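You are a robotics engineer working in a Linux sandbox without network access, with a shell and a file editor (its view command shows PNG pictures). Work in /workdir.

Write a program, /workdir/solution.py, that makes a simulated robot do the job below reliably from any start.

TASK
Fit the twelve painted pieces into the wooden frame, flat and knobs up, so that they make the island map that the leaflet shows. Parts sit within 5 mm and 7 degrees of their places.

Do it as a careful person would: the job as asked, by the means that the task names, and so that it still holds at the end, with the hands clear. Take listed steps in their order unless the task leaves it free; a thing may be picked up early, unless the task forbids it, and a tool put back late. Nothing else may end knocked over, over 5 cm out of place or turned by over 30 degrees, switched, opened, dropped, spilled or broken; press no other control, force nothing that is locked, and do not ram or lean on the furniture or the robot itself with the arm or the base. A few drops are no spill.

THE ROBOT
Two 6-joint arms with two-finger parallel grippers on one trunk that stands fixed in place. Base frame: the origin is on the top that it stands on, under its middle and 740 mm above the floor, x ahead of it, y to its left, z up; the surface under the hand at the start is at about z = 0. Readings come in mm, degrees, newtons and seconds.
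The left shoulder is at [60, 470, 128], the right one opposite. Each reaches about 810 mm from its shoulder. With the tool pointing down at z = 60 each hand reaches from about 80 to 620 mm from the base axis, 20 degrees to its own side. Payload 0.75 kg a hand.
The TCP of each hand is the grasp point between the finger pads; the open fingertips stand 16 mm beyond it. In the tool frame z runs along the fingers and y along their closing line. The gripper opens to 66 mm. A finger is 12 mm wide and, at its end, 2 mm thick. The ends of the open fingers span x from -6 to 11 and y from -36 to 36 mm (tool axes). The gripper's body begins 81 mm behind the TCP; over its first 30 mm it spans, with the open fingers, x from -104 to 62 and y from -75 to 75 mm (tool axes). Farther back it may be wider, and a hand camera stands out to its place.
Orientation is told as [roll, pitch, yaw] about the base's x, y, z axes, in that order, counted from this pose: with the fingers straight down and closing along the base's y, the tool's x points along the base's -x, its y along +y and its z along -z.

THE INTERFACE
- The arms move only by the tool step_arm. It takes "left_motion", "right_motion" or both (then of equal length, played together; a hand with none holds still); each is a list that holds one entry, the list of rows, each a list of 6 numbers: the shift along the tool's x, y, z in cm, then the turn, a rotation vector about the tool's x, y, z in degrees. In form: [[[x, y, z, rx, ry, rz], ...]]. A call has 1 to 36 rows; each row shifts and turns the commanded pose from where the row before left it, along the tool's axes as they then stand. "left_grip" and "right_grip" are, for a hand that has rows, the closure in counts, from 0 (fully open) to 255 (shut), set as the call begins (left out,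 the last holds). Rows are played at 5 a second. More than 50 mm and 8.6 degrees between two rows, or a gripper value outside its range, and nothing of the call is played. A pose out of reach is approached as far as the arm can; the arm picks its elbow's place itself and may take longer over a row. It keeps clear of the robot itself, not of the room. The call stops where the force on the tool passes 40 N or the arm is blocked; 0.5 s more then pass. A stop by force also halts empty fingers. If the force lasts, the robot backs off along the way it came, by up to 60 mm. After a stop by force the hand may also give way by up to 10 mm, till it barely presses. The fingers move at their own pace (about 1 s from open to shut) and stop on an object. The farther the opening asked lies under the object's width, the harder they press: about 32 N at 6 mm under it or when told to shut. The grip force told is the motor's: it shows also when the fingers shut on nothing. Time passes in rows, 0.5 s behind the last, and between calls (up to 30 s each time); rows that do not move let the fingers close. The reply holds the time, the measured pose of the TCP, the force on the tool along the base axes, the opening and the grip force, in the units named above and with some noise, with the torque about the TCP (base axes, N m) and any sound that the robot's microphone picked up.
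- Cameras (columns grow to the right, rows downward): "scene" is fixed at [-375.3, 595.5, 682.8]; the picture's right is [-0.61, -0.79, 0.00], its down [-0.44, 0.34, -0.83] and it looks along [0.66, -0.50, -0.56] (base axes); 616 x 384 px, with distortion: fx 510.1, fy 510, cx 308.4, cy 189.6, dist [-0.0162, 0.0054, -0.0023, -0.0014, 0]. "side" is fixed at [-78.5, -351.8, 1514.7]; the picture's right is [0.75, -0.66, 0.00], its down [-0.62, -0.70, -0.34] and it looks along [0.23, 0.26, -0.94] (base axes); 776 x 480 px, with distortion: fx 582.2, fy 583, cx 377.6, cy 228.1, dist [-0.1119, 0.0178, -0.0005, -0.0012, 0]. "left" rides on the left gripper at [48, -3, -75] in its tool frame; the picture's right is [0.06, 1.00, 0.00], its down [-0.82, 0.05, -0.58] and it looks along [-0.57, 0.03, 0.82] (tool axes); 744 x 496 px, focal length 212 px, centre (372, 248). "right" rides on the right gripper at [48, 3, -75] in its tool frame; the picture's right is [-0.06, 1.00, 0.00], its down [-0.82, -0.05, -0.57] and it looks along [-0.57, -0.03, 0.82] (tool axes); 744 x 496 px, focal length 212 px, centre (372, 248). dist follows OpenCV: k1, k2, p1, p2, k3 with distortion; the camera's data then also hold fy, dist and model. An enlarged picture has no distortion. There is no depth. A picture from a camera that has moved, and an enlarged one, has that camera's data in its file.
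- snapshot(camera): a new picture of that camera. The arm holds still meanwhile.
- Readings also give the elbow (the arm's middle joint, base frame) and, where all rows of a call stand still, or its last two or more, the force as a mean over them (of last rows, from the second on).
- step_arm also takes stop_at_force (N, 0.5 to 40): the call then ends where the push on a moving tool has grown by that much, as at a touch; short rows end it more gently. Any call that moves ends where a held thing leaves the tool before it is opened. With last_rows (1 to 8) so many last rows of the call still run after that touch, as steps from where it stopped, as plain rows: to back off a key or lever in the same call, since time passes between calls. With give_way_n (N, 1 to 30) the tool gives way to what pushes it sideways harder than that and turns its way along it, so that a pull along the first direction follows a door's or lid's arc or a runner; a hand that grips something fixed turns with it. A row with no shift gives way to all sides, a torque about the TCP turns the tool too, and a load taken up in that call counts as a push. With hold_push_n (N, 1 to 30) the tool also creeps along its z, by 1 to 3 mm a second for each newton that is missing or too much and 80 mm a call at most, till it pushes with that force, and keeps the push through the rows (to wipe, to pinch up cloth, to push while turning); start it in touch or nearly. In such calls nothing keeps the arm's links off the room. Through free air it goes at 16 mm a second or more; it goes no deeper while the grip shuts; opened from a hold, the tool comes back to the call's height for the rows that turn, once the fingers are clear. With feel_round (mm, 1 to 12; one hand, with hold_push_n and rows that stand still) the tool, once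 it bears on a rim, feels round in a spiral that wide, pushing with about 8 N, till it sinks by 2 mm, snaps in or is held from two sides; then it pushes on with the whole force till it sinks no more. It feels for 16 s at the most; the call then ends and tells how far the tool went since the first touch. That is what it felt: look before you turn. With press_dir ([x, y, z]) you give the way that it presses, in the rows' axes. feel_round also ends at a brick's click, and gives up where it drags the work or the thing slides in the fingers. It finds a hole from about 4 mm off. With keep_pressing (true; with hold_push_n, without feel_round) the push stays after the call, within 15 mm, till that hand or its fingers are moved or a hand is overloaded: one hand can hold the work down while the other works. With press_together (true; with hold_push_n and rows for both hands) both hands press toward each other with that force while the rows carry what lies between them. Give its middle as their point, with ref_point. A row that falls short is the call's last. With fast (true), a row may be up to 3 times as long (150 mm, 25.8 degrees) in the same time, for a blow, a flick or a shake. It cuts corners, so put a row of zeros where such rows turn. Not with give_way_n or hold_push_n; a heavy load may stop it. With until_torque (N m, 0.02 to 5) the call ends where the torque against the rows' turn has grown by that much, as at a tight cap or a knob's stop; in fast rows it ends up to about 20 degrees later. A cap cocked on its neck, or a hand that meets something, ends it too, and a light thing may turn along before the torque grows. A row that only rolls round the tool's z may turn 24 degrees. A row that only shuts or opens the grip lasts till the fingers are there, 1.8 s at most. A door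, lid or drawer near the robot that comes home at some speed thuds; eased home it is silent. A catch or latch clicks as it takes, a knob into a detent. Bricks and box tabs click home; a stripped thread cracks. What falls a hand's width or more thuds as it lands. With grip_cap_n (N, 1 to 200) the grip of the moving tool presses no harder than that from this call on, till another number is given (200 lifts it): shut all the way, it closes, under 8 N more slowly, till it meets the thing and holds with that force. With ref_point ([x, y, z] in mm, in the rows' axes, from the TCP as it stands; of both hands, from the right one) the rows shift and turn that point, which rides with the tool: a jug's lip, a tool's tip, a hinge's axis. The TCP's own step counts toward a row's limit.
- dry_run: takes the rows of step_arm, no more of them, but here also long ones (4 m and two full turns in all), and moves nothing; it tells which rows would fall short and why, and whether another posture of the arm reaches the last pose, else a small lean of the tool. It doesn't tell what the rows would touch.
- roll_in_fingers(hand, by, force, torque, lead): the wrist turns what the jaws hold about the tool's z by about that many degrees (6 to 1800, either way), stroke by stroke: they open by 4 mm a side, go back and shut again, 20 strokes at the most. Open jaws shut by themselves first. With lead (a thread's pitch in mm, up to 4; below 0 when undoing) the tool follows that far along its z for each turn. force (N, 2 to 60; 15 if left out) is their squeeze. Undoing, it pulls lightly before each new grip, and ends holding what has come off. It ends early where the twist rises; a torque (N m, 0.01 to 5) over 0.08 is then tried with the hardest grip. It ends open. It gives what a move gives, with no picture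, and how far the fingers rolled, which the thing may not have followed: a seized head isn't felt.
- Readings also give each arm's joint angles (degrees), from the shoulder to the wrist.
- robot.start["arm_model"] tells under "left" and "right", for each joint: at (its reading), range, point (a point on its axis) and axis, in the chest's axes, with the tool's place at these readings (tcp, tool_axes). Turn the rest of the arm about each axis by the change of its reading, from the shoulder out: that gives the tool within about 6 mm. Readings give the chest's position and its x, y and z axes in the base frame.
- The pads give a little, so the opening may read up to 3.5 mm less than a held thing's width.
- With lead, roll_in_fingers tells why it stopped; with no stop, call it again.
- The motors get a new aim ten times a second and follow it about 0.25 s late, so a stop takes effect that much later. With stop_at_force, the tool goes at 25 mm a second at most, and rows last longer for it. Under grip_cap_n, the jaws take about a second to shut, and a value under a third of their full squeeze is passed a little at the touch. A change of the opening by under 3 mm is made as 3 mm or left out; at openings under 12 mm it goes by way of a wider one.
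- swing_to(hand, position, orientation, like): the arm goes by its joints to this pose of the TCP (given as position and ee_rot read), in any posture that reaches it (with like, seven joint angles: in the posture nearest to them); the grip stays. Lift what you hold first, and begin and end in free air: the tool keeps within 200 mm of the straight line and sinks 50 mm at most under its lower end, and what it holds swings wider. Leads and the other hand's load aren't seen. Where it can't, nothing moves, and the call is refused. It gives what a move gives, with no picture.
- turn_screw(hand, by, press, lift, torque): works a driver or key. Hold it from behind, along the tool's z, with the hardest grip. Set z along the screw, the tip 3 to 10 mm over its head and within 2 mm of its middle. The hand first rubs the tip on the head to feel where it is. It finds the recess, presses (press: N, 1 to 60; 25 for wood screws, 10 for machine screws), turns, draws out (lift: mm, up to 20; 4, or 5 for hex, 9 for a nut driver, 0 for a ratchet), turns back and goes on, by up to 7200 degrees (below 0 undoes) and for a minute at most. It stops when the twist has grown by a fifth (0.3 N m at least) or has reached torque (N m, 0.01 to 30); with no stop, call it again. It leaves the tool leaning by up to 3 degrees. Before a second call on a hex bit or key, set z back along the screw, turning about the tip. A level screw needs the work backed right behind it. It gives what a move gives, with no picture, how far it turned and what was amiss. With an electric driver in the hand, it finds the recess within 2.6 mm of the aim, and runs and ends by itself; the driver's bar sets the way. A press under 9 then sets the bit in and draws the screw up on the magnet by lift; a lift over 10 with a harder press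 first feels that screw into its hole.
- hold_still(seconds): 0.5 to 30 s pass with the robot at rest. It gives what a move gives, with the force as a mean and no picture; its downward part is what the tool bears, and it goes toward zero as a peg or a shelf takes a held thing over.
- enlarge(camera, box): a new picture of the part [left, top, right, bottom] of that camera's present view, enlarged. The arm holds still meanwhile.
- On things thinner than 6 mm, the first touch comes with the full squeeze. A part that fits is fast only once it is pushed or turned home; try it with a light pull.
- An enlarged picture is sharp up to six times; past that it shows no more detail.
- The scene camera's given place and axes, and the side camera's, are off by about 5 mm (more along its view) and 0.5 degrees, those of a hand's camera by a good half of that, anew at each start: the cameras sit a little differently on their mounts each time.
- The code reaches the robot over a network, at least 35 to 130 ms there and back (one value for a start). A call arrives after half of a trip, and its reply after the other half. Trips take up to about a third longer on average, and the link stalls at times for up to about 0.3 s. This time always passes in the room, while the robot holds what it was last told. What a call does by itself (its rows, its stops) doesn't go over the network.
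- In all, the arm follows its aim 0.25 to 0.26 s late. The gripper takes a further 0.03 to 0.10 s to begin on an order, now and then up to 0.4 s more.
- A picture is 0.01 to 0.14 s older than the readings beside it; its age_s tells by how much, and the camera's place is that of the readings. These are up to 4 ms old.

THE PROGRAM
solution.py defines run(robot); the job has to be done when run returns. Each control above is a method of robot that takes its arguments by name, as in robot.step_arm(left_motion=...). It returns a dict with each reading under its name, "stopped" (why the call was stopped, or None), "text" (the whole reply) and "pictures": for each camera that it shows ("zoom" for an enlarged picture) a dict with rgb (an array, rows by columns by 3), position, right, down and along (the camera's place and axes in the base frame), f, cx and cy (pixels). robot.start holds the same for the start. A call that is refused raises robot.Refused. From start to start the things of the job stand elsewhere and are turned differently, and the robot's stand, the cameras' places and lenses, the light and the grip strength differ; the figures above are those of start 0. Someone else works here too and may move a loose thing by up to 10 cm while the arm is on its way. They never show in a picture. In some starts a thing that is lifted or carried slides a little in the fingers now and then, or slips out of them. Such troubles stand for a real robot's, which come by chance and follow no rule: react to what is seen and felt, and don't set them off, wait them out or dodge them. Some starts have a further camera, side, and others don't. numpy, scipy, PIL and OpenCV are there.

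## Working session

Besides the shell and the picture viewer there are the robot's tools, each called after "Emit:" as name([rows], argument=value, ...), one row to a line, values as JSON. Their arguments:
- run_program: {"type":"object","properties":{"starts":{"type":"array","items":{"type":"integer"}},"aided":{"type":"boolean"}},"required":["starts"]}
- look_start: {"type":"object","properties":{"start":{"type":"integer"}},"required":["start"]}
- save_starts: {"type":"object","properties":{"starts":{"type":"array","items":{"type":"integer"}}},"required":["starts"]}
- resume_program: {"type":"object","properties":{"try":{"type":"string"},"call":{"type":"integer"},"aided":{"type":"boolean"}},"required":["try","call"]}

Start 0 reads:
time: 0.0
left_position: [278.8, 217.8, 318.5]
left_ee_rot: [0.6, 0.6, -0.2]
left_force: [0.6, 0.2, 1.3]
left_moment: [0.0, -0.06, 0.02]
left_finger_gap: 65.9
left_finger_force: 0.0
left_joint angles: [49.0, -1.7, 0.0, 74.6, 0.1, 108.0, 48.8]
left_elbow: [92.8, 432.1, 430.0]
right_position: [350.6, -42.2, 212.9]
right_ee_rot: [-0.9, 0.6, 0.1]
right_force: [-0.4, -0.1, -0.3]
right_moment: [-0.01, 0.04, -0.04]
right_finger_gap: 65.9
right_finger_force: 0.0
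right_joint angles: [55.8, 38.7, 0.0, 34.4, 0.1, 108.0, 55.6]
right_elbow: [191.1, -275.8, 325.0]
chest position: [0.1, -0.1, 128.0]
chest axes: [[1.0, -0.0004, 0.0], [0.0004, 1.0, 0.0], [0.0, 0.0, 1.0]]
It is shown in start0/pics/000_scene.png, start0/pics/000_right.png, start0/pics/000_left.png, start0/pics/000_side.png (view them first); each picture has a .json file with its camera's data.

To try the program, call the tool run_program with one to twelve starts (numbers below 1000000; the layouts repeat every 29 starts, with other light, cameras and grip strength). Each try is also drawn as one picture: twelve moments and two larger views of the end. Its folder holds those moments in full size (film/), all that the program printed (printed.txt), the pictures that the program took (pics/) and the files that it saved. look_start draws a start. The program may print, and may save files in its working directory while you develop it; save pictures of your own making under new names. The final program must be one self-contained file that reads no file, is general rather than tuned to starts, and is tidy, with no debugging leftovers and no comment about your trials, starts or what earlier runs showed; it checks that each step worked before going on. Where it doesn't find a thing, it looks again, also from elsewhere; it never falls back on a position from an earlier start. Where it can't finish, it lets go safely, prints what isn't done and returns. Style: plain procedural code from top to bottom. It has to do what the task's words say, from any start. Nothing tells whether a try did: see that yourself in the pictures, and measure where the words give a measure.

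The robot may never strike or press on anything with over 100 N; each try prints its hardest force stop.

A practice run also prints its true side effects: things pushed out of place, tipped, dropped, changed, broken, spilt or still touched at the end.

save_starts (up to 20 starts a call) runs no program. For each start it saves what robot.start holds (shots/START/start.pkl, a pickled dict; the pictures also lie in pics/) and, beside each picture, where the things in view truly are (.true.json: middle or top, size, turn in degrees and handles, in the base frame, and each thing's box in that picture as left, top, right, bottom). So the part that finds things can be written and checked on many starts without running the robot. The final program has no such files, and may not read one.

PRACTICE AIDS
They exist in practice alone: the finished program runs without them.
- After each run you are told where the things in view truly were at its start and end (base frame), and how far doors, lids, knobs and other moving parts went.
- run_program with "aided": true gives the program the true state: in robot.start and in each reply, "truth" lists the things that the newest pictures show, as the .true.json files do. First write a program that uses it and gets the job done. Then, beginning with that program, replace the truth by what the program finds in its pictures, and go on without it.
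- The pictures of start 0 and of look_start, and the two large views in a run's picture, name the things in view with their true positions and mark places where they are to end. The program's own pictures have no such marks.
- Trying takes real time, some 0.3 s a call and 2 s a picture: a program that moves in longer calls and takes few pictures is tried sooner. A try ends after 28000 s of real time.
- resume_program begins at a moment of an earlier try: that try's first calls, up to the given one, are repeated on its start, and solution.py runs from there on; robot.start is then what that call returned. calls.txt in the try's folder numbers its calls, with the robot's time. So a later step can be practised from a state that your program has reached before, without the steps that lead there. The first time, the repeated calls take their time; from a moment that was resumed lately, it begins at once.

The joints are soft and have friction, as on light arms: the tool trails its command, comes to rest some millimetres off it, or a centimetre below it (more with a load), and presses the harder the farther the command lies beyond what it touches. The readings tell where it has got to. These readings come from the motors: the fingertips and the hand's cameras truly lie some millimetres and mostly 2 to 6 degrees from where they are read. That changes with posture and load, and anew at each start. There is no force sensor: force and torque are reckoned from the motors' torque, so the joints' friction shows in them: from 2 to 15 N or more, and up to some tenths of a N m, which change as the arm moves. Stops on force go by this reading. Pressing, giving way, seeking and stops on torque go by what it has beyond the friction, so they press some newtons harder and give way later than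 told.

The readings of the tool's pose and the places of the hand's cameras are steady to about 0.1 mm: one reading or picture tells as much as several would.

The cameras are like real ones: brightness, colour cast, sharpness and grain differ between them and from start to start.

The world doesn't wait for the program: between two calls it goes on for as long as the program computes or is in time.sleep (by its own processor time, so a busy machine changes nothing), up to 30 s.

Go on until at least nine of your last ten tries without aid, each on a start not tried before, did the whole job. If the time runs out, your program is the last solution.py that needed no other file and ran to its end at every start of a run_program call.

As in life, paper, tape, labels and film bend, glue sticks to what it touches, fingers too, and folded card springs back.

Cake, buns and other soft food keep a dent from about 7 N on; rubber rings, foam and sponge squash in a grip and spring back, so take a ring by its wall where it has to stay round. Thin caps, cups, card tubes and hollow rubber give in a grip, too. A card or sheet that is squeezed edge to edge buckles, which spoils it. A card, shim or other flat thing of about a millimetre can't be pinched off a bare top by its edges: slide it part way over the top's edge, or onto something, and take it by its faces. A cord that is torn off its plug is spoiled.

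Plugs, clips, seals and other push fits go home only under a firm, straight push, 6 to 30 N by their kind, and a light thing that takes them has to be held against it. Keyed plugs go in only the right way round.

```bash
cd /workdir; ls -laR . | head -50; cat start0/pics/*.json; nproc; free -g; python3 -c "import cv2, scipy, numpy; print(cv2.__version__, scipy.__version__, numpy.__version__)"; python3 --version; pip list 2>/dev/null
```

```text
.:
total 16
drwxr-xr-x  4 agent agent 4096 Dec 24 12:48 .
drwxr-xr-x 22 root  root  4096 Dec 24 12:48 ..
drwxr-xr-x  2 agent agent 4096 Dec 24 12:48 pics
drwxr-xr-x  3 agent agent 4096 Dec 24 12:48 start0

./pics:
total 8
drwxr-xr-x 2 agent agent 4096 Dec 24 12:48 .
drwxr-xr-x 4 agent agent 4096 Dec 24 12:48 ..

./start0:
total 12
drwxr-xr-x 3 agent agent 4096 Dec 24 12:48 .
drwxr-xr-x 4 agent agent 4096 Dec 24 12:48 ..
drwxr-xr-x 2 agent agent 4096 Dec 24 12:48 pics

./start0/pics:
total 1880
drwxr-xr-x 2 agent agent   4096 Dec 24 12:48 .
drwxr-xr-x 3 agent agent   4096 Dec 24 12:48 ..
-rw-r--r-- 1 agent agent    194 Jan  1  1970 000_left.json
-rw-r--r-- 1 agent agent 501788 Jan  1  1970 000_left.png
-rw-r--r-- 1 agent agent    197 Jan  1  1970 000_right.json
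-rw-r--r-- 1 agent agent 498827 Jan  1  1970 000_right.png
-rw-r--r-- 1 agent agent    277 Jan  1  1970 000_scene.json
-rw-r--r-- 1 agent agent 357343 Jan  1  1970 000_scene.png
-rw-r--r-- 1 agent agent    276 Jan  1  1970 000_side.json
-rw-r--r-- 1 agent agent 534515 Jan  1  1970 000_side.png
{"position": [232.0, 214.7, 394.0], "right": [-0.0548, 0.9985, 0.0114], "down": [0.8222, 0.0387, 0.5679], "along": [0.5666, 0.0404, -0.823], "f": 212.2, "cx": 372.0, "cy": 248.0, "age_s": 0.094}{"position": [303.5, -38.6, 288.5], "right": [0.0586, 0.9981, -0.0152], "down": [0.8225, -0.0396, 0.5674], "along": [0.5657, -0.0458, -0.8234], "f": 212.2, "cx": 372.0, "cy": 248.0, "age_s": 0.096}{"position": [-375.3, 595.5, 682.8], "right": [-0.6068, -0.7949, 0.0], "down": [-0.4449, 0.3396, -0.8287], "along": [0.6587, -0.5029, -0.5597], "f": 510.1, "cx": 308.4, "cy": 189.6, "fy": 510.0, "dist": [-0.0162, 0.0054, -0.0023, -0.0014, 0], "model": "radial", "age_s": 0.113}{"position": [-78.5, -351.8, 1514.7], "right": [0.7491, -0.6625, 0.0], "down": [-0.6221, -0.7034, -0.3438], "along": [0.2278, 0.2575, -0.939], "f": 582.2, "cx": 377.6, "cy": 228.1, "fy": 583.0, "dist": [-0.1119, 0.0178, -0.0005, -0.0012, 0], "model": "radial", "age_s": 0.117}2
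               total        used        free      shared  buff/cache   available
Mem:               3           0           3           0           0           3
Swap:              0           0           0
4.12.0 1.16.1 2.3.5
Python 3.13.15
```

View /workdir/start0/pics/000_scene.png

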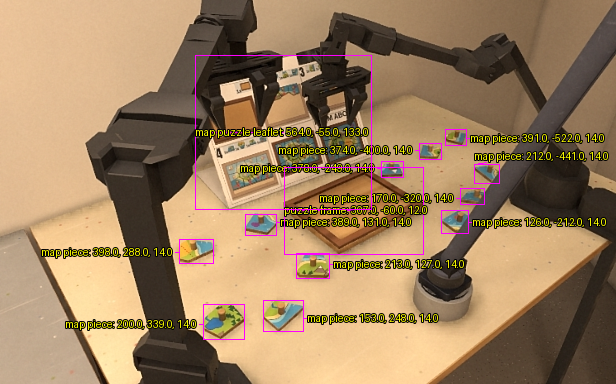

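View /workdir/start0/pics/000_right.png

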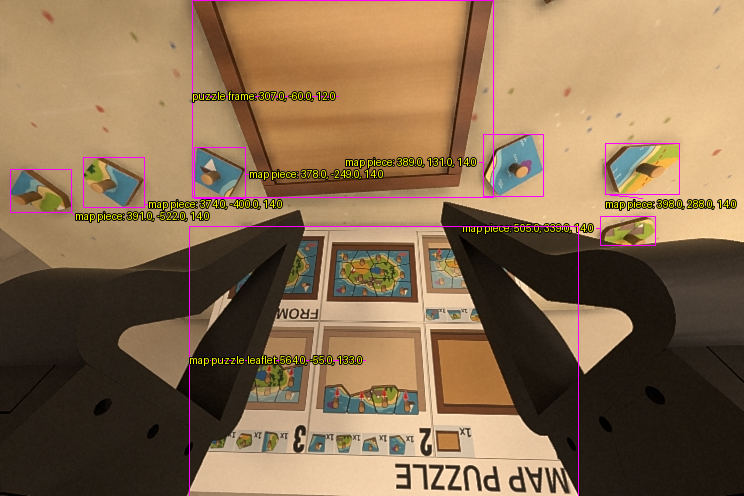

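View /workdir/start0/pics/000_left.png

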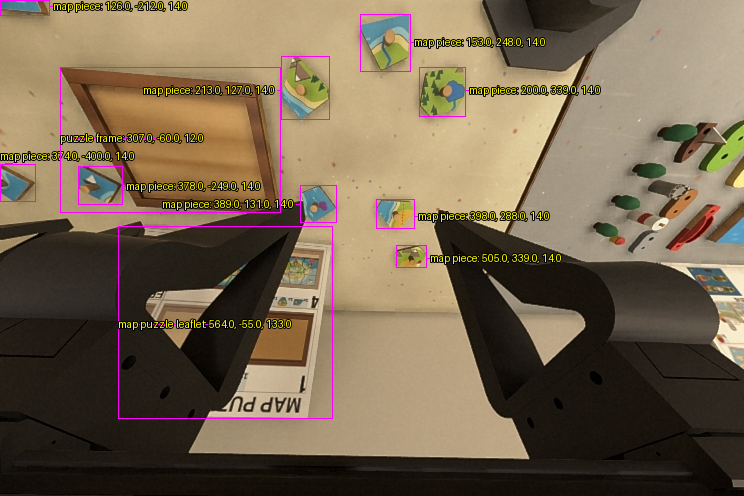

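View /workdir/start0/pics/000_side.png

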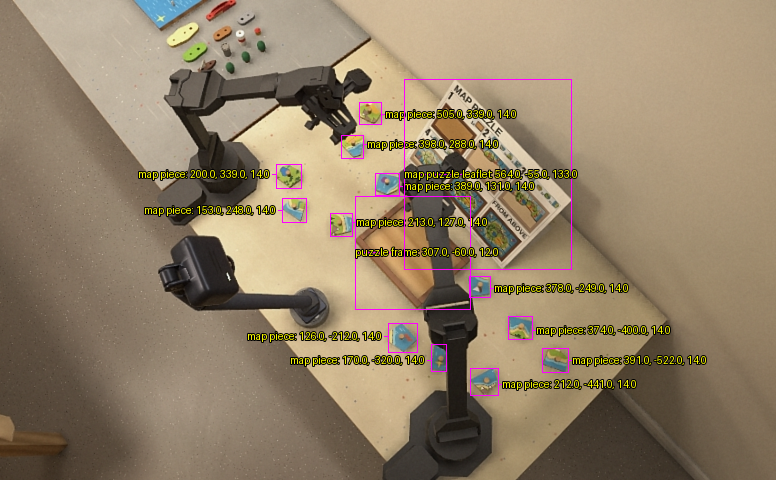

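Emit:
save_starts(starts=[0,1,2,3,4,5,6,7,8,9,10,11,12,13,14,15,16,17,18,19])

```text
shots/0: start.pkl, pics/000_scene.true.json, pics/000_right.true.json, pics/000_left.true.json, pics/000_side.true.json
shots/1: start.pkl, pics/000_scene.true.json, pics/000_right.true.json, pics/000_left.true.json, pics/000_side.true.json
shots/2: start.pkl, pics/000_scene.true.json, pics/000_right.true.json, pics/000_left.true.json, pics/000_side.true.json
shots/3: start.pkl, pics/000_scene.true.json, pics/000_right.true.json, pics/000_left.true.json, pics/000_side.true.json
shots/4: start.pkl, pics/000_scene.true.json, pics/000_right.true.json, pics/000_left.true.json, pics/000_side.true.json
shots/5: start.pkl, pics/000_scene.true.json, pics/000_right.true.json, pics/000_left.true.json, pics/000_side.true.json
shots/6: start.pkl, pics/000_scene.true.json, pics/000_right.true.json, pics/000_left.true.json, pics/000_side.true.json
shots/7: start.pkl, pics/000_scene.true.json, pics/000_right.true.json, pics/000_left.true.json, pics/000_side.true.json
shots/8: start.pkl, pics/000_scene.true.json, pics/000_right.true.json, pics/000_left.true.json, pics/000_side.true.json
shots/9: start.pkl, pics/000_scene.true.json, pics/000_right.true.json, pics/000_left.true.json, pics/000_side.true.json
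shots/10: start.pkl, pics/000_scene.true.json, pics/000_right.true.json, pics/000_left.true.json, pics/000_side.true.json
shots/11: start.pkl, pics/000_scene.true.json, pics/000_right.true.json, pics/000_left.true.json, pics/000_side.true.json
shots/12: start.pkl, pics/000_scene.true.json, pics/000_right.true.json, pics/000_left.true.json, pics/000_side.true.json
shots/13: start.pkl, pics/000_scene.true.json, pics/000_right.true.json, pics/000_left.true.json, pics/000_side.true.json
shots/14: start.pkl, pics/000_scene.true.json, pics/000_right.true.json, pics/000_left.true.json, pics/000_side.true.json
shots/15: start.pkl, pics/000_scene.true.json, pics/000_right.true.json, pics/000_left.true.json, pics/000_side.true.json
shots/16: start.pkl, pics/000_scene.true.json, pics/000_right.true.json, pics/000_left.true.json, pics/000_side.true.json
shots/17: start.pkl, pics/000_scene.true.json, pics/000_right.true.json, pics/000_left.true.json, pics/000_side.true.json
shots/18: start.pkl, pics/000_scene.true.json, pics/000_right.true.json, pics/000_left.true.json, pics/000_side.true.json
shots/19: start.pkl, pics/000_scene.true.json, pics/000_right.true.json, pics/000_left.true.json, pics/000_side.true.json
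```

```bash
cd /workdir; ls -R shots/0; cat shots/0/pics/000_side.true.json; echo; python3 -c "
import pickle
d=pickle.load(open('shots/0/start.pkl','rb'))
for k,v in d.items():
    if k=='pictures':
        for c,p in v.items(): print(c,{a:(b if a!='rgb' else b.shape) for a,b in p.items()})
    else: print(k,':',v)
"
```

```text
shots/0:
pics
start.pkl

shots/0/pics:
000_left.json
000_left.png
000_left.true.json
000_right.json
000_right.png
000_right.true.json
000_scene.json
000_scene.png
000_scene.true.json
000_side.json
000_side.png
000_side.true.json
{"time_s": 0.0, "things": [{"name": "map piece", "centre": [378.0, -249.0, 14.0], "size": [54.0, 52.0, 28.0], "yaw": 56.0, "tilt": 0, "foot_top_z": [0.0, 28.0], "box": [469, 276, 490, 297]}, {"name": "map piece", "centre": [213.0, 127.0, 14.0], "size": [64.0, 61.0, 28.0], "yaw": -134.0, "tilt": 0, "foot_top_z": [0.0, 28.0], "box": [330, 213, 352, 236]}, {"name": "map piece", "centre": [212.0, -441.0, 14.0], "size": [66.0, 50.0, 28.0], "yaw": -15.0, "tilt": 0, "foot_top_z": [0.0, 28.0], "box": [470, 368, 498, 395]}, {"name": "map piece", "centre": [389.0, 131.0, 14.0], "size": [59.0, 60.0, 28.0], "yaw": 35.0, "tilt": 0, "foot_top_z": [0.0, 28.0], "box": [375, 173, 399, 195]}, {"name": "map piece", "centre": [374.0, -400.0, 14.0], "size": [51.0, 63.0, 28.0], "yaw": -146.0, "tilt": 0, "foot_top_z": [0.0, 28.0], "box": [508, 316, 532, 339]}, {"name": "map piece", "centre": [200.0, 339.0, 14.0], "size": [68.0, 59.0, 28.0], "yaw": 96.0, "tilt": 0, "foot_top_z": [0.0, 28.0], "box": [276, 164, 301, 188]}, {"name": "map piece", "centre": [505.0, 339.0, 14.0], "size": [70.0, 58.0, 28.0], "yaw": 92.0, "tilt": 0, "foot_top_z": [0.0, 28.0], "box": [359, 102, 381, 124]}, {"name": "map piece", "centre": [391.0, -522.0, 14.0], "size":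 [52.0, 62.0, 28.0], "yaw": -152.0, "tilt": 0, "foot_top_z": [0.0, 28.0], "box": [542, 348, 568, 372]}, {"name": "map piece", "centre": [126.0, -212.0, 14.0], "size": [64.0, 58.0, 28.0], "yaw": 90.0, "tilt": 0, "foot_top_z": [0.0, 28.0], "box": [388, 323, 417, 352]}, {"name": "map piece", "centre": [153.0, 248.0, 14.0], "size": [66.0, 50.0, 28.0], "yaw": -76.0, "tilt": 0, "foot_top_z": [0.0, 28.0], "box": [282, 198, 306, 222]}, {"name": "map piece", "centre": [398.0, 288.0, 14.0], "size": [66.0, 69.0, 28.0], "yaw": -24.0, "tilt": 0, "foot_top_z": [0.0, 28.0], "box": [341, 135, 363, 158]}, {"name": "map piece", "centre": [170.0, -320.0, 14.0], "size": [63.0, 46.0, 28.0], "yaw": -142.0, "tilt": 0, "foot_top_z": [0.0, 28.0], "box": [431, 344, 446, 371]}, {"name": "puzzle frame", "centre": [307.0, -60.0, 12.0], "size": [249.0, 195.0, 24.0], "yaw": -90.0, "tilt": 0, "foot_top_z": [0.0, 24.0], "box": [355, 196, 470, 309]}, {"name": "map puzzle leaflet", "centre": [564.0, -55.0, 133.0], "size": [420.0, 193.0, 265.0], "yaw": -94.0, "tilt": 0, "foot_top_z": [0.0, 265.0], "box": [404, 79, 571, 269]}]}
stopped : None
text : time: 0.0
left_position: [278.8, 217.8, 318.5]
left_ee_rot: [0.6, 0.6, -0.2]
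left_force: [0.6, 0.2, 1.3]
left_moment: [0.0, -0.06, 0.02]
left_finger_gap: 65.9
left_finger_force: 0.0
left_joint angles: [49.0, -1.7, 0.0, 74.6, 0.1, 108.0, 48.8]
left_elbow: [92.8, 432.1, 430.0]
right_position: [350.6, -42.2, 212.9]
right_ee_rot: [-0.9, 0.6, 0.1]
right_force: [-0.4, -0.1, -0.3]
right_moment: [-0.01, 0.04, -0.04]
right_finger_gap: 65.9
right_finger_force: 0.0
right_joint angles: [55.8, 38.7, 0.0, 34.4, 0.1, 108.0, 55.6]
right_elbow: [191.1, -275.8, 325.0]
chest position: [0.1, -0.1, 128.0]
chest axes: [[1.0, -0.0004, 0.0], [0.0004, 1.0, 0.0], [0.0, 0.0, 1.0]]
time : 0.0
left_position : [278.8, 217.8, 318.5]
left_ee_rot : [0.6, 0.6, -0.2]
left_force : [0.6, 0.2, 1.3]
left_moment : [0.0, -0.06, 0.02]
left_finger_gap : 65.9
left_finger_force : 0.0
left_joint angles : [49.0, -1.7, 0.0, 74.6, 0.1, 108.0, 48.8]
left_elbow : [92.8, 432.1, 430.0]
right_position : [350.6, -42.2, 212.9]
right_ee_rot : [-0.9, 0.6, 0.1]
right_force : [-0.4, -0.1, -0.3]
right_moment : [-0.01, 0.04, -0.04]
right_finger_gap : 65.9
right_finger_force : 0.0
right_joint angles : [55.8, 38.7, 0.0, 34.4, 0.1, 108.0, 55.6]
right_elbow : [191.1, -275.8, 325.0]
chest position : [0.1, -0.1, 128.0]
chest axes : [[1.0, -0.0004, 0.0], [0.0004, 1.0, 0.0], [0.0, 0.0, 1.0]]
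scene {'position': array([-375.3,  595.5,  682.8]), 'right': array([-0.6068, -0.7949,  0.    ]), 'down': array([-0.4449,  0.3396, -0.8287]), 'along': array([ 0.6587, -0.5029, -0.5597]), 'f': 510.1, 'cx': 308.4, 'cy': 189.6, 'fy': 510.0, 'dist': array([-0.0162,  0.0054, -0.0023, -0.0014,  0.    ]), 'model': 'radial', 'age_s': 0.113, 'rgb': (384, 616, 3)}
right {'position': array([303.5, -38.6, 288.5]), 'right': array([ 0.0586,  0.9981, -0.0152]), 'down': array([ 0.8225, -0.0396,  0.5674]), 'along': array([ 0.5657, -0.0458, -0.8234]), 'f': 212.2, 'cx': 372.0, 'cy': 248.0, 'age_s': 0.096, 'rgb': (496, 744, 3)}
left {'position': array([232. , 214.7, 394. ]), 'right': array([-0.0548,  0.9985,  0.0114]), 'down': array([0.8222, 0.0387, 0.5679]), 'along': array([ 0.5666,  0.0404, -0.823 ]), 'f': 212.2, 'cx': 372.0, 'cy': 248.0, 'age_s': 0.094, 'rgb': (496, 744, 3)}
side {'position': array([ -78.5, -351.8, 1514.7]), 'right': array([ 0.7491, -0.6625,  0.    ]), 'down': array([-0.6221, -0.7034, -0.3438]), 'along': array([ 0.2278,  0.2575, -0.939 ]), 'f': 582.2, 'cx': 377.6, 'cy': 228.1, 'fy': 583.0, 'dist': array([-0.1119,  0.0178, -0.0005, -0.0012,  0.    ]), 'model': 'radial', 'age_s': 0.117, 'rgb': (480, 776, 3)}
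arm_model : {'left': {'at': [49.03, -1.75, 0.0, 74.57, 0.07, 108.04, 48.8], 'range': [[-175.0, 175.0], [-104.0, 70.0], [0.0, 0.0], [2.0, 178.0], [-175.0, 175.0], [-105.0, 126.0], [-175.0, 175.0]], 'point': [[60.0, 470.0, -48.0], [60.0, 470.0, 0.0], [60.0, 470.0, 0.0], [93.0, 432.0, 301.7], [218.3, 287.7, 360.8], [281.0, 215.6, 390.3], [279.8, 216.7, 285.6]], 'axis': [[0.0, 0.0, -1.0], [0.755, 0.6557, 0.0], [0.0, 0.0, 0.0], [0.755, 0.6557, 0.0], [-0.6265, 0.7214, -0.2952], [0.7552, 0.6554, -0.0011], [0.0108, -0.0107, 0.9999]], 'slides': [False, False, False, False, False, False, False], 'tcp': [278.9, 217.7, 190.6], 'tool_axes': [[-0.9999, 0.0034, 0.01], [0.0035, 0.9999, 0.0106], [-0.01, 0.0107, -0.9999]]}, 'right': {'at': [55.82, 38.68, 0.0, 34.38, 0.06, 108.0, 55.64], 'range': [[-175.0, 175.0], [-104.0, 70.0], [0.0, 0.0], [2.0, 178.0], [-175.0, 175.0], [-105.0, 126.0], [-175.0, 175.0]], 'point': [[60.0, -470.0, -48.0], [60.0, -470.0, 0.0], [60.0, -470.0, 0.0], [191.5, -276.4, 197.0], [298.9, -118.1, 255.2], [352.7, -39.0, 284.4], [351.5, -40.6, 179.6]], 'axis': [[0.0, 0.0, 1.0], [-0.8273, 0.5618, 0.0], [0.0, 0.0, 0.0], [-0.8273, 0.5618, 0.0], [0.5374, 0.7914, 0.2912], [-0.8275, 0.5615, 0.001], [-0.0113, -0.0149, -0.9998]], 'slides': [False, False, False, False, False, False, False], 'tcp': [350.5, -42.0, 84.7], 'tool_axes': [[-0.9999, -0.0026, 0.0105], [-0.0028, 0.9999, -0.0149], [-0.0105, -0.0149, -0.9998]]}}
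```

Emit:
save_starts(starts=[20,21,22,23,24,25,26,27,28])

```text
shots/20: start.pkl, pics/000_scene.true.json, pics/000_right.true.json, pics/000_left.true.json, pics/000_side.true.json
shots/21: start.pkl, pics/000_scene.true.json, pics/000_right.true.json, pics/000_left.true.json, pics/000_side.true.json
shots/22: start.pkl, pics/000_scene.true.json, pics/000_right.true.json, pics/000_left.true.json, pics/000_side.true.json
shots/23: start.pkl, pics/000_scene.true.json, pics/000_right.true.json, pics/000_left.true.json, pics/000_side.true.json
shots/24: start.pkl, pics/000_scene.true.json, pics/000_right.true.json, pics/000_left.true.json, pics/000_side.true.json
shots/25: start.pkl, pics/000_scene.true.json, pics/000_right.true.json, pics/000_left.true.json, pics/000_side.true.json
shots/26: start.pkl, pics/000_scene.true.json, pics/000_right.true.json, pics/000_left.true.json, pics/000_side.true.json
shots/27: start.pkl, pics/000_scene.true.json, pics/000_right.true.json, pics/000_left.true.json, pics/000_side.true.json
shots/28: start.pkl, pics/000_scene.true.json, pics/000_right.true.json, pics/000_left.true.json, pics/000_side.true.json
```

```bash
cd /workdir; mkdir -p dev view; cat > dev/ov.py <<'E'
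import pickle, json, cv2, numpy as np
for s in range(29):
    d=pickle.load(open(f'shots/{s}/start.pkl','rb'))
    th={}
    import glob
    for f in glob.glob(f'shots/{s}/pics/*.true.json'):
        for t in json.load(open(f))['things']:
            th[(t['name'],tuple(t['centre']))]=t
    print(s,list(d['pictures']),d['left_position'],d['right_position'], d['pictures']['scene']['position'], d['pictures']['right']['f'],d['pictures']['left']['f'], d['chest position'])
    for k,t in th.items():
        if t['name']!='map piece': print('   ',t['name'],t['centre'],t['size'],t['yaw'])
    P=[t for t in th.values() if t['name']=='map piece']
    print('   ',len(P),[(int(t['centre'][0]),int(t['centre'][1])) for t in P])
    print('   ',sorted([(int(t['size'][0]),int(t['size'][1])) for t in P]))
E
python3 dev/ov.py
```

```text
0 ['scene', 'right', 'left', 'side'] [278.8, 217.8, 318.5] [350.6, -42.2, 212.9] [-375.3  595.5  682.8] 212.2 212.2 [0.1, -0.1, 128.0]
    puzzle frame [307.0, -60.0, 12.0] [249.0, 195.0, 24.0] -90.0
    map puzzle leaflet [564.0, -55.0, 133.0] [420.0, 193.0, 265.0] -94.0
    12 [(378, -249), (213, 127), (212, -441), (389, 131), (374, -400), (200, 339), (505, 339), (391, -522), (126, -212), (153, 248), (398, 288), (170, -320)]
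    [(51, 63), (52, 62), (54, 52), (59, 60), (63, 46), (64, 58), (64, 61), (66, 50), (66, 50), (66, 69), (68, 59), (70, 58)]
1 ['scene', 'right', 'left', 'side'] [306.8, 175.0, 246.2] [337.6, -101.4, 213.9] [-188.6 -845.9 1327.9] 212.2 212.2 [0.1, 0.1, 127.9]
    puzzle frame [357.0, -60.0, 12.0] [249.0, 195.0, 24.0] -90.0
    map puzzle leaflet [602.0, -55.0, 133.0] [420.0, 193.0, 265.0] -93.0
    12 [(474, -321), (472, 253), (198, -264), (373, 151), (247, -430), (239, 267), (149, 31), (469, -573), (366, -328), (388, 371), (601, 365), (439, -419)]
    [(51, 63), (52, 62), (54, 52), (59, 60), (63, 46), (64, 58), (64, 61), (66, 50), (66, 50), (66, 69), (68, 59), (70, 58)]
2 ['scene', 'right', 'left', 'side'] [330.4, 255.9, 283.6] [289.3, 2.8, 212.8] [ 498.   600.3 1029.5] 212.2 212.2 [0.0, 0.0, 128.0]
    puzzle frame [307.0, -10.0, 12.0] [249.0, 195.0, 24.0] -90.0
    map puzzle leaflet [579.0, -42.0, 133.0] [420.0, 193.0, 265.0] -89.0
    12 [(411, -218), (336, 299), (390, -402), (382, 202), (232, -498), (433, 500), (153, 142), (254, -285), (84, -166), (308, 411), (485, 303), (449, -506)]
    [(51, 63), (52, 62), (54, 52), (59, 60), (63, 46), (64, 58), (64, 61), (66, 50), (66, 50), (66, 69), (68, 59), (70, 58)]
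3 ['scene', 'right', 'left', 'side'] [357.7, 215.0, 214.4] [337.7, -100.2, 213.5] [  589.5 -1119.9  1053.3] 212.2 212.2 [0.1, 0.1, 127.9]
    puzzle frame [357.0, -60.0, 12.0] [249.0, 195.0, 24.0] -90.0
    map puzzle leaflet [584.0, -50.0, 133.0] [420.0, 193.0, 265.0] -90.0
    12 [(366, -344), (271, 204), (248, -319), (424, 126), (495, -368), (183, 344), (162, -10), (475, -501), (406, -242), (523, 408), (417, 263), (351, -534)]
    [(51, 63), (52, 62), (54, 52), (59, 60), (63, 46), (64, 58), (64, 61), (66, 50), (66, 50), (66, 69), (68, 59), (70, 58)]
4 ['scene', 'right', 'left', 'side'] [369.0, 194.0, 214.6] [345.9, -68.2, 212.8] [-83.2 709.6 777.6] 212.2 212.2 [0.0, 0.1, 127.9]
    puzzle frame [357.0, -10.0, 12.0] [249.0, 195.0, 24.0] -90.0
    map puzzle leaflet [623.0, 4.0, 133.0] [420.0, 193.0, 265.0] -92.0
    12 [(513, -474), (163, 310), (237, -474), (441, 240), (80, -195), (254, 474), (211, 200), (457, -289), (176, -147), (628, 344), (363, 423), (313, -223)]
    [(51, 63), (52, 62), (54, 52), (59, 60), (63, 46), (64, 58), (64, 61), (66, 50), (66, 50), (66, 69), (68, 59), (70, 58)]
5 ['scene', 'right', 'left', 'side'] [313.6, 277.1, 336.8] [395.5, -469.3, 203.6] [-159.8 -484.2 1001.4] 212.2 212.2 [-0.1, -0.0, 128.0]
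    puzzle frame [257.0, -10.0, 12.0] [249.0, 195.0, 24.0] -90.0
    map puzzle leaflet [507.0, -38.0, 133.0] [420.0, 193.0, 265.0] -85.0
    12 [(301, -210), (107, 255), (59, -314), (311, 203), (158, -237), (240, 376), (209, 249), (448, -478), (94, 74), (433, 431), (483, 298), (328, -336)]
    [(51, 63), (52, 62), (54, 52), (59, 60), (63, 46), (64, 58), (64, 61), (66, 50), (66, 50), (66, 69), (68, 59), (70, 58)]
6 ['scene', 'right', 'left', 'side'] [412.9, 298.6, 215.0] [284.7, -45.4, 263.6] [ 43.9 799.5 810.3] 212.2 212.2 [0.1, -0.0, 128.0]
    puzzle frame [357.0, -10.0, 12.0] [249.0, 195.0, 24.0] -90.0
    map puzzle leaflet [598.0, -5.0, 133.0] [420.0, 193.0, 265.0] -88.0
    12 [(545, -292), (98, 58), (379, -340), (445, 313), (374, -211), (197, 493), (430, 204), (380, -470), (266, -407), (262, 347), (513, 470), (185, -166)]
    [(51, 63), (52, 62), (54, 52), (59, 60), (63, 46), (64, 58), (64, 61), (66, 50), (66, 50), (66, 69), (68, 59), (70, 58)]
7 ['scene', 'right', 'left', 'side'] [332.5, 115.9, 213.6] [329.4, -126.6, 235.9] [ 455.1 -939.1  692.7] 212.2 212.2 [0.1, -0.0, 128.1]
    puzzle frame [357.0, -60.0, 12.0] [249.0, 195.0, 24.0] -90.0
    map puzzle leaflet [621.0, -54.0, 133.0] [420.0, 193.0, 265.0] -93.0
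    12 [(163, -333), (169, 88), (272, -376), (380, 145), (151, -146), (432, 241), (175, -50), (362, -463), (341, -267), (335, 322), (594, 355), (611, -355)]
    [(51, 63), (52, 62), (54, 52), (59, 60), (63, 46), (64, 58), (64, 61), (66, 50), (66, 50), (66, 69), (68, 59), (70, 58)]
8 ['scene', 'right', 'left', 'side'] [272.5, 226.5, 320.0] [346.2, -67.7, 213.2] [-109.3 -731.2 1298.9] 212.2 212.2 [0.0, -0.1, 128.2]
    puzzle frame [357.0, -10.0, 12.0] [249.0, 195.0, 24.0] -90.0
    map puzzle leaflet [602.0, -36.0, 133.0] [420.0, 193.0, 265.0] -84.0
    12 [(393, -431), (208, 373), (224, -408), (341, 197), (470, -311), (319, 401), (202, 189), (528, -441), (175, -290), (532, 452), (524, 303), (282, -215)]
    [(51, 63), (52, 62), (54, 52), (59, 60), (63, 46), (64, 58), (64, 61), (66, 50), (66, 50), (66, 69), (68, 59), (70, 58)]
9 ['scene', 'right', 'left', 'side'] [373.2, 186.3, 214.5] [338.1, -101.1, 213.5] [ 413.5 -857.6  754.3] 212.2 212.2 [-0.1, 0.0, 127.9]
    puzzle frame [357.0, -60.0, 12.0] [249.0, 195.0, 24.0] -90.0
    map puzzle leaflet [601.0, -95.0, 133.0] [420.0, 193.0, 265.0] -95.0
    12 [(382, -395), (113, 270), (101, -341), (456, 181), (118, -128), (379, 405), (247, 170), (521, -476), (332, -278), (544, 385), (371, 299), (238, -414)]
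    [(51, 63), (52, 62), (54, 52), (59, 60), (63, 46), (64, 58), (64, 61), (66, 50), (66, 50), (66, 69), (68, 59), (70, 58)]
10 ['scene', 'right', 'left', 'side'] [295.6, 193.8, 271.5] [280.6, -66.8, 245.2] [514.4 578.9 909.2] 212.2 212.2 [0.0, -0.0, 127.9]
    puzzle frame [357.0, -10.0, 12.0] [249.0, 195.0, 24.0] -90.0
    map puzzle leaflet [622.0, -31.0, 133.0] [420.0, 193.0, 265.0] -89.0
    12 [(462, -201), (79, 266), (357, -326), (597, 275), (190, -206), (414, 235), (147, 96), (517, -314), (363, -219), (490, 337), (341, 347), (484, -405)]
    [(51, 63), (52, 62), (54, 52), (59, 60), (63, 46), (64, 58), (64, 61), (66, 50), (66, 50), (66, 69), (68, 59), (70, 58)]
11 ['scene', 'right', 'left', 'side'] [409.6, 336.8, 249.4] [350.7, -39.5, 212.6] [-326.   432.9  802.9] 212.2 212.2 [-0.0, -0.0, 128.0]
    puzzle frame [307.0, -60.0, 12.0] [249.0, 195.0, 24.0] -90.0
    map puzzle leaflet [569.0, -63.0, 133.0] [420.0, 193.0, 265.0] -89.0
    12 [(365, -297), (251, 210), (301, -533), (279, 358), (496, -351), (110, 336), (395, 285), (401, -511), (225, -318), (133, 92), (351, 172), (137, -312)]
    [(51, 63), (52, 62), (54, 52), (59, 60), (63, 46), (64, 58), (64, 61), (66, 50), (66, 50), (66, 69), (68, 59), (70, 58)]
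12 ['scene', 'right', 'left', 'side'] [348.3, 476.0, 336.1] [395.6, -469.5, 203.3] [-150.2  614.3  961.1] 212.2 212.2 [-0.2, -0.0, 127.9]
    12 [(215, -145), (233, 564), (222, -389), (346, 235), (80, -122), (56, 332), (121, 181), (517, -257), (391, -397), (473, 484), (312, 422), (168, -278)]
    [(51, 63), (52, 62), (54, 52), (59, 60), (63, 46), (64, 58), (64, 61), (66, 50), (66, 50), (66, 69), (68, 59), (70, 58)]
13 ['scene', 'right', 'left', 'side'] [290.0, 203.3, 314.7] [350.4, -44.7, 213.2] [ 347.  1111.9  951.5] 212.2 212.2 [-0.0, -0.0, 128.0]
    puzzle frame [357.0, -10.0, 12.0] [249.0, 195.0, 24.0] -90.0
    map puzzle leaflet [617.0, -81.0, 133.0] [420.0, 193.0, 265.0] -94.0
    12 [(204, -191), (613, 255), (193, -393), (440, 185), (189, -502), (240, 315), (203, 103), (468, -422), (439, -333), (518, 425), (416, 293), (409, -239)]
    [(51, 63), (52, 62), (54, 52), (59, 60), (63, 46), (64, 58), (64, 61), (66, 50), (66, 50), (66, 69), (68, 59), (70, 58)]
14 ['scene', 'right', 'left', 'side'] [308.4, 341.9, 277.6] [288.2, -20.9, 261.2] [-115.9 -839.  1139.9] 212.2 212.2 [-0.1, -0.1, 127.9]
    puzzle frame [357.0, -10.0, 12.0] [249.0, 195.0, 24.0] -90.0
    map puzzle leaflet [623.0, 42.0, 133.0] [420.0, 193.0, 265.0] -92.0
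    12 [(367, -251), (172, 182), (438, -336), (416, 210), (138, -243), (293, 517), (198, 290), (402, -430), (192, -90), (480, 432), (325, 267), (208, -422)]
    [(51, 63), (52, 62), (54, 52), (59, 60), (63, 46), (64, 58), (64, 61), (66, 50), (66, 50), (66, 69), (68, 59), (70, 58)]
15 ['scene', 'right', 'left', 'side'] [361.1, 209.2, 214.5] [334.7, -110.5, 213.4] [-324.5 -632.3 1323.4] 212.2 212.2 [-0.0, -0.0, 128.1]
    puzzle frame [357.0, -60.0, 12.0] [249.0, 195.0, 24.0] -90.0
    map puzzle leaflet [628.0, -37.0, 133.0] [420.0, 193.0, 265.0] -91.0
    12 [(503, -360), (372, 307), (341, -593), (363, 146), (328, -364), (383, 411), (234, 127), (600, -413), (425, -249), (153, 246), (570, 323), (204, -241)]
    [(51, 63), (52, 62), (54, 52), (59, 60), (63, 46), (64, 58), (64, 61), (66, 50), (66, 50), (66, 69), (68, 59), (70, 58)]
16 ['scene', 'right', 'left', 'side'] [278.0, 218.1, 329.0] [289.1, -0.9, 212.3] [-269.  -903.1 1060.8] 212.2 212.2 [0.1, 0.1, 128.2]
    puzzle frame [307.0, -60.0, 12.0] [249.0, 195.0, 24.0] -90.0
    map puzzle leaflet [576.0, -60.0, 133.0] [420.0, 193.0, 265.0] -90.0
    12 [(235, -255), (340, 321), (248, -490), (345, 150), (356, -363), (107, 338), (206, 191), (570, -350), (264, -367), (234, 410), (571, 265), (322, -264)]
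    [(51, 63), (52, 62), (54, 52), (59, 60), (63, 46), (64, 58), (64, 61), (66, 50), (66, 50), (66, 69), (68, 59), (70, 58)]
17 ['scene', 'right', 'left', 'side'] [372.3, 188.3, 214.2] [328.8, -127.6, 249.2] [  22.5 -832.2  801.2] 212.2 212.2 [0.1, -0.0, 128.0]
    puzzle frame [307.0, -10.0, 12.0] [249.0, 195.0, 24.0] -90.0
    map puzzle leaflet [565.0, -106.0, 133.0] [420.0, 193.0, 265.0] -87.0
    12 [(324, -530), (564, 299), (192, -477), (408, 188), (506, -414), (193, 472), (87, 78), (376, -248), (73, -126), (358, 462), (306, 259), (94, -225)]
    [(51, 63), (52, 62), (54, 52), (59, 60), (63, 46), (64, 58), (64, 61), (66, 50), (66, 50), (66, 69), (68, 59), (70, 58)]
18 ['scene', 'right', 'left', 'side'] [306.6, 285.1, 329.5] [288.6, -18.5, 212.8] [  26.6 -684.6  882.1] 212.2 212.2 [-0.0, 0.1, 127.9]
    puzzle frame [357.0, -10.0, 12.0] [249.0, 195.0, 24.0] -90.0
    map puzzle leaflet [594.0, -18.0, 133.0] [420.0, 193.0, 265.0] -92.0
    12 [(470, -324), (309, 208), (570, -406), (435, 186), (324, -390), (278, 314), (127, 196), (146, -267), (394, -219), (282, 412), (537, 283), (125, -57)]
    [(51, 63), (52, 62), (54, 52), (59, 60), (63, 46), (64, 58), (64, 61), (66, 50), (66, 50), (66, 69), (68, 59), (70, 58)]
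19 ['scene', 'right', 'left', 'side'] [321.1, 268.1, 274.1] [281.8, -61.3, 245.5] [-546.8  949.9 1376.1] 212.2 212.2 [-0.0, 0.0, 128.1]
    puzzle frame [307.0, -60.0, 12.0] [249.0, 195.0, 24.0] -90.0
    map puzzle leaflet [536.0, -88.0, 133.0] [420.0, 193.0, 265.0] -91.0
    12 [(156, -197), (296, 255), (316, -542), (298, 128), (425, -495), (271, 342), (119, 75), (216, -439), (318, -408), (382, 354), (477, 190), (149, -101)]
    [(51, 63), (52, 62), (54, 52), (59, 60), (63, 46), (64, 58), (64, 61), (66, 50), (66, 50), (66, 69), (68, 59), (70, 58)]
20 ['scene', 'right', 'left', 'side'] [374.1, 183.4, 214.3] [331.6, -120.7, 214.3] [ 519.7  555.9 1000.4] 212.2 212.2 [-0.0, 0.1, 127.9]
    puzzle frame [357.0, -10.0, 12.0] [249.0, 195.0, 24.0] -90.0
    map puzzle leaflet [583.0, 41.0, 133.0] [420.0, 193.0, 265.0] -93.0
    12 [(489, -536), (220, 463), (222, -327), (407, 222), (282, -220), (146, 250), (578, 318), (431, -375), (392, -211), (250, 213), (375, 428), (522, -281)]
    [(51, 63), (52, 62), (54, 52), (59, 60), (63, 46), (64, 58), (64, 61), (66, 50), (66, 50), (66, 69), (68, 59), (70, 58)]
21 ['scene', 'right', 'left', 'side'] [303.4, 181.2, 282.2] [281.6, -62.7, 249.4] [ 520.3 -474.5  951.2] 212.2 212.2 [-0.0, -0.1, 128.0]
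    puzzle frame [357.0, -10.0, 12.0] [249.0, 195.0, 24.0] -90.0
    map puzzle leaflet [629.0, -49.0, 133.0] [420.0, 193.0, 265.0] -88.0
    12 [(386, -338), (222, 273), (555, -337), (453, 200), (216, -356), (246, 421), (580, 221), (361, -215), (257, -229), (487, 439), (365, 251), (191, 97)]
    [(51, 63), (52, 62), (54, 52), (59, 60), (63, 46), (64, 58), (64, 61), (66, 50), (66, 50), (66, 69), (68, 59), (70, 58)]
22 ['scene', 'right', 'left', 'side'] [288.9, 204.4, 296.4] [287.4, -28.9, 213.5] [  621.9 -1100.1   984.9] 212.2 212.2 [0.2, -0.1, 128.0]
    puzzle frame [357.0, -10.0, 12.0] [249.0, 195.0, 24.0] -90.0
    map puzzle leaflet [612.0, -5.0, 133.0] [420.0, 193.0, 265.0] -92.0
    12 [(381, -205), (256, 233), (266, -244), (410, 210), (582, -300), (159, 309), (103, 39), (185, -384), (160, -148), (526, 340), (406, 325), (325, -457)]
    [(51, 63), (52, 62), (54, 52), (59, 60), (63, 46), (64, 58), (64, 61), (66, 50), (66, 50), (66, 69), (68, 59), (70, 58)]
23 ['scene', 'right', 'left', 'side'] [276.5, 314.8, 341.0] [287.7, -20.8, 212.6] [417.  816.9 723. ] 212.2 212.2 [0.1, -0.1, 128.0]
    puzzle frame [357.0, -10.0, 12.0] [249.0, 195.0, 24.0] -90.0
    map puzzle leaflet [619.0, -34.0, 133.0] [420.0, 193.0, 265.0] -91.0
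    12 [(330, -199), (359, 185), (315, -353), (463, 173), (602, -421), (464, 307), (286, 326), (415, -488), (468, -352), (466, 439), (119, 17), (183, -160)]
    [(51, 63), (52, 62), (54, 52), (59, 60), (63, 46), (64, 58), (64, 61), (66, 50), (66, 50), (66, 69), (68, 59), (70, 58)]
24 ['scene', 'right', 'left', 'side'] [350.6, 226.9, 241.0] [350.3, -37.3, 212.7] [327.1 674.9 919.2] 212.2 212.2 [-0.1, -0.2, 128.0]
    puzzle frame [357.0, -10.0, 12.0] [249.0, 195.0, 24.0] -90.0
    map puzzle leaflet [604.0, 25.0, 133.0] [420.0, 193.0, 265.0] -90.0
    12 [(402, -208), (282, 333), (189, -467), (392, 203), (515, -297), (266, 477), (213, 188), (487, -415), (149, -135), (561, 332), (411, 313), (236, -240)]
    [(51, 63), (52, 62), (54, 52), (59, 60), (63, 46), (64, 58), (64, 61), (66, 50), (66, 50), (66, 69), (68, 59), (70, 58)]
25 ['scene', 'right', 'left', 'side'] [297.3, 191.5, 255.0] [283.4, -52.8, 261.0] [-212.1  359.3  990.6] 212.2 212.2 [-0.0, -0.1, 128.0]
    puzzle frame [307.0, -60.0, 12.0] [249.0, 195.0, 24.0] -90.0
    map puzzle leaflet [566.0, -76.0, 133.0] [420.0, 193.0, 265.0] -89.0
    12 [(200, -306), (119, 312), (300, -528), (399, 145), (291, -375), (258, 392), (332, 255), (431, -469), (457, -351), (441, 392), (482, 239), (360, -280)]
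    [(51, 63), (52, 62), (54, 52), (59, 60), (63, 46), (64, 58), (64, 61), (66, 50), (66, 50), (66, 69), (68, 59), (70, 58)]
26 ['scene', 'right', 'left', 'side'] [354.9, 219.5, 237.8] [346.1, -69.8, 213.1] [-678.8  844.6 1405.5] 212.2 212.2 [0.1, 0.0, 127.7]
    map puzzle leaflet [430.0, 24.0, 133.0] [420.0, 193.0, 265.0] -88.0
    puzzle frame [207.0, -60.0, 12.0] [249.0, 195.0, 24.0] -90.0
    12 [(238, -477), (100, 343), (21, -274), (193, 157), (378, -368), (245, 342), (231, 240), (388, -504), (165, -335), (406, 378), (64, 230), (260, -289)]
    [(51, 63), (52, 62), (54, 52), (59, 60), (63, 46), (64, 58), (64, 61), (66, 50), (66, 50), (66, 69), (68, 59), (70, 58)]
27 ['scene', 'right', 'left', 'side'] [327.0, 260.1, 279.1] [344.0, -78.3, 213.3] [ 189.9 1183.9 1460.4] 212.2 212.2 [-0.0, -0.0, 128.0]
    puzzle frame [307.0, -60.0, 12.0] [249.0, 195.0, 24.0] -90.0
    map puzzle leaflet [576.0, -60.0, 133.0] [420.0, 193.0, 265.0] -90.0
    12 [(269, -415), (233, 326), (363, -312), (575, 353), (566, -364), (127, 326), (195, 147), (511, -472), (115, -7), (468, 409), (361, 169), (220, -332)]
    [(51, 63), (52, 62), (54, 52), (59, 60), (63, 46), (64, 58), (64, 61), (66, 50), (66, 50), (66, 69), (68, 59), (70, 58)]
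28 ['scene', 'right', 'left', 'side'] [296.4, 450.0, 289.5] [395.7, -469.4, 203.6] [-89.9 668.5 909. ] 212.2 212.2 [-0.0, 0.2, 128.0]
    model tree [297.0, 788.0, 22.0] [25.0, 25.0, 44.0] -90.0
    model tree [237.0, 788.0, 22.0] [25.0, 25.0, 44.0] -90.0
    model tree [357.0, 788.0, 22.0] [25.0, 25.0, 44.0] -90.0
    model tree [177.0, 788.0, 22.0] [25.0, 25.0, 44.0] -90.0
    12 [(288, -215), (234, 360), (36, -327), (295, 226), (509, -296), (400, 417), (160, 191), (252, -474), (286, -375), (333, 530), (439, 309), (403, -387)]
    [(51, 63), (52, 62), (54, 52), (59, 60), (63, 46), (64, 58), (64, 61), (66, 50), (66, 50), (66, 69), (68, 59), (70, 58)]
```

```bash
cd /workdir; cat > dev/mont.py <<'E'
import pickle, json, cv2, numpy as np,sys
def tile(ims,nc,w,h):
    ims=[cv2.resize(i,(w,h),interpolation=cv2.INTER_AREA) for i in ims]
    while len(ims)%nc: ims.append(np.zeros((h,w,3),np.uint8))
    return np.vstack([np.hstack(ims[i:i+nc]) for i in range(0,len(ims),nc)])
ds=[pickle.load(open(f'shots/{s}/start.pkl','rb')) for s in range(29)]
for cam in ['scene','side','right']:
    ims=[]
    for s,d in enumerate(ds):
        im=d['pictures'][cam]['rgb'][...,::-1].copy()
        cv2.putText(im,str(s),(10,40),0,1.3,(0,255,255),3)
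        ims.append(im)
    cv2.imwrite(f'view/m_{cam}_a.jpg',tile(ims[:16],4,480,300))
    cv2.imwrite(f'view/m_{cam}_b.jpg',tile(ims[16:],4,480,300))
im=ds[0]['pictures']['right']['rgb'][...,::-1]
cv2.imwrite('view/r0.png',cv2.resize(im[::-1,::-1],None,fx=2,fy=2,interpolation=cv2.INTER_CUBIC))
E
python3 dev/mont.py
```

```text
(no output)
```

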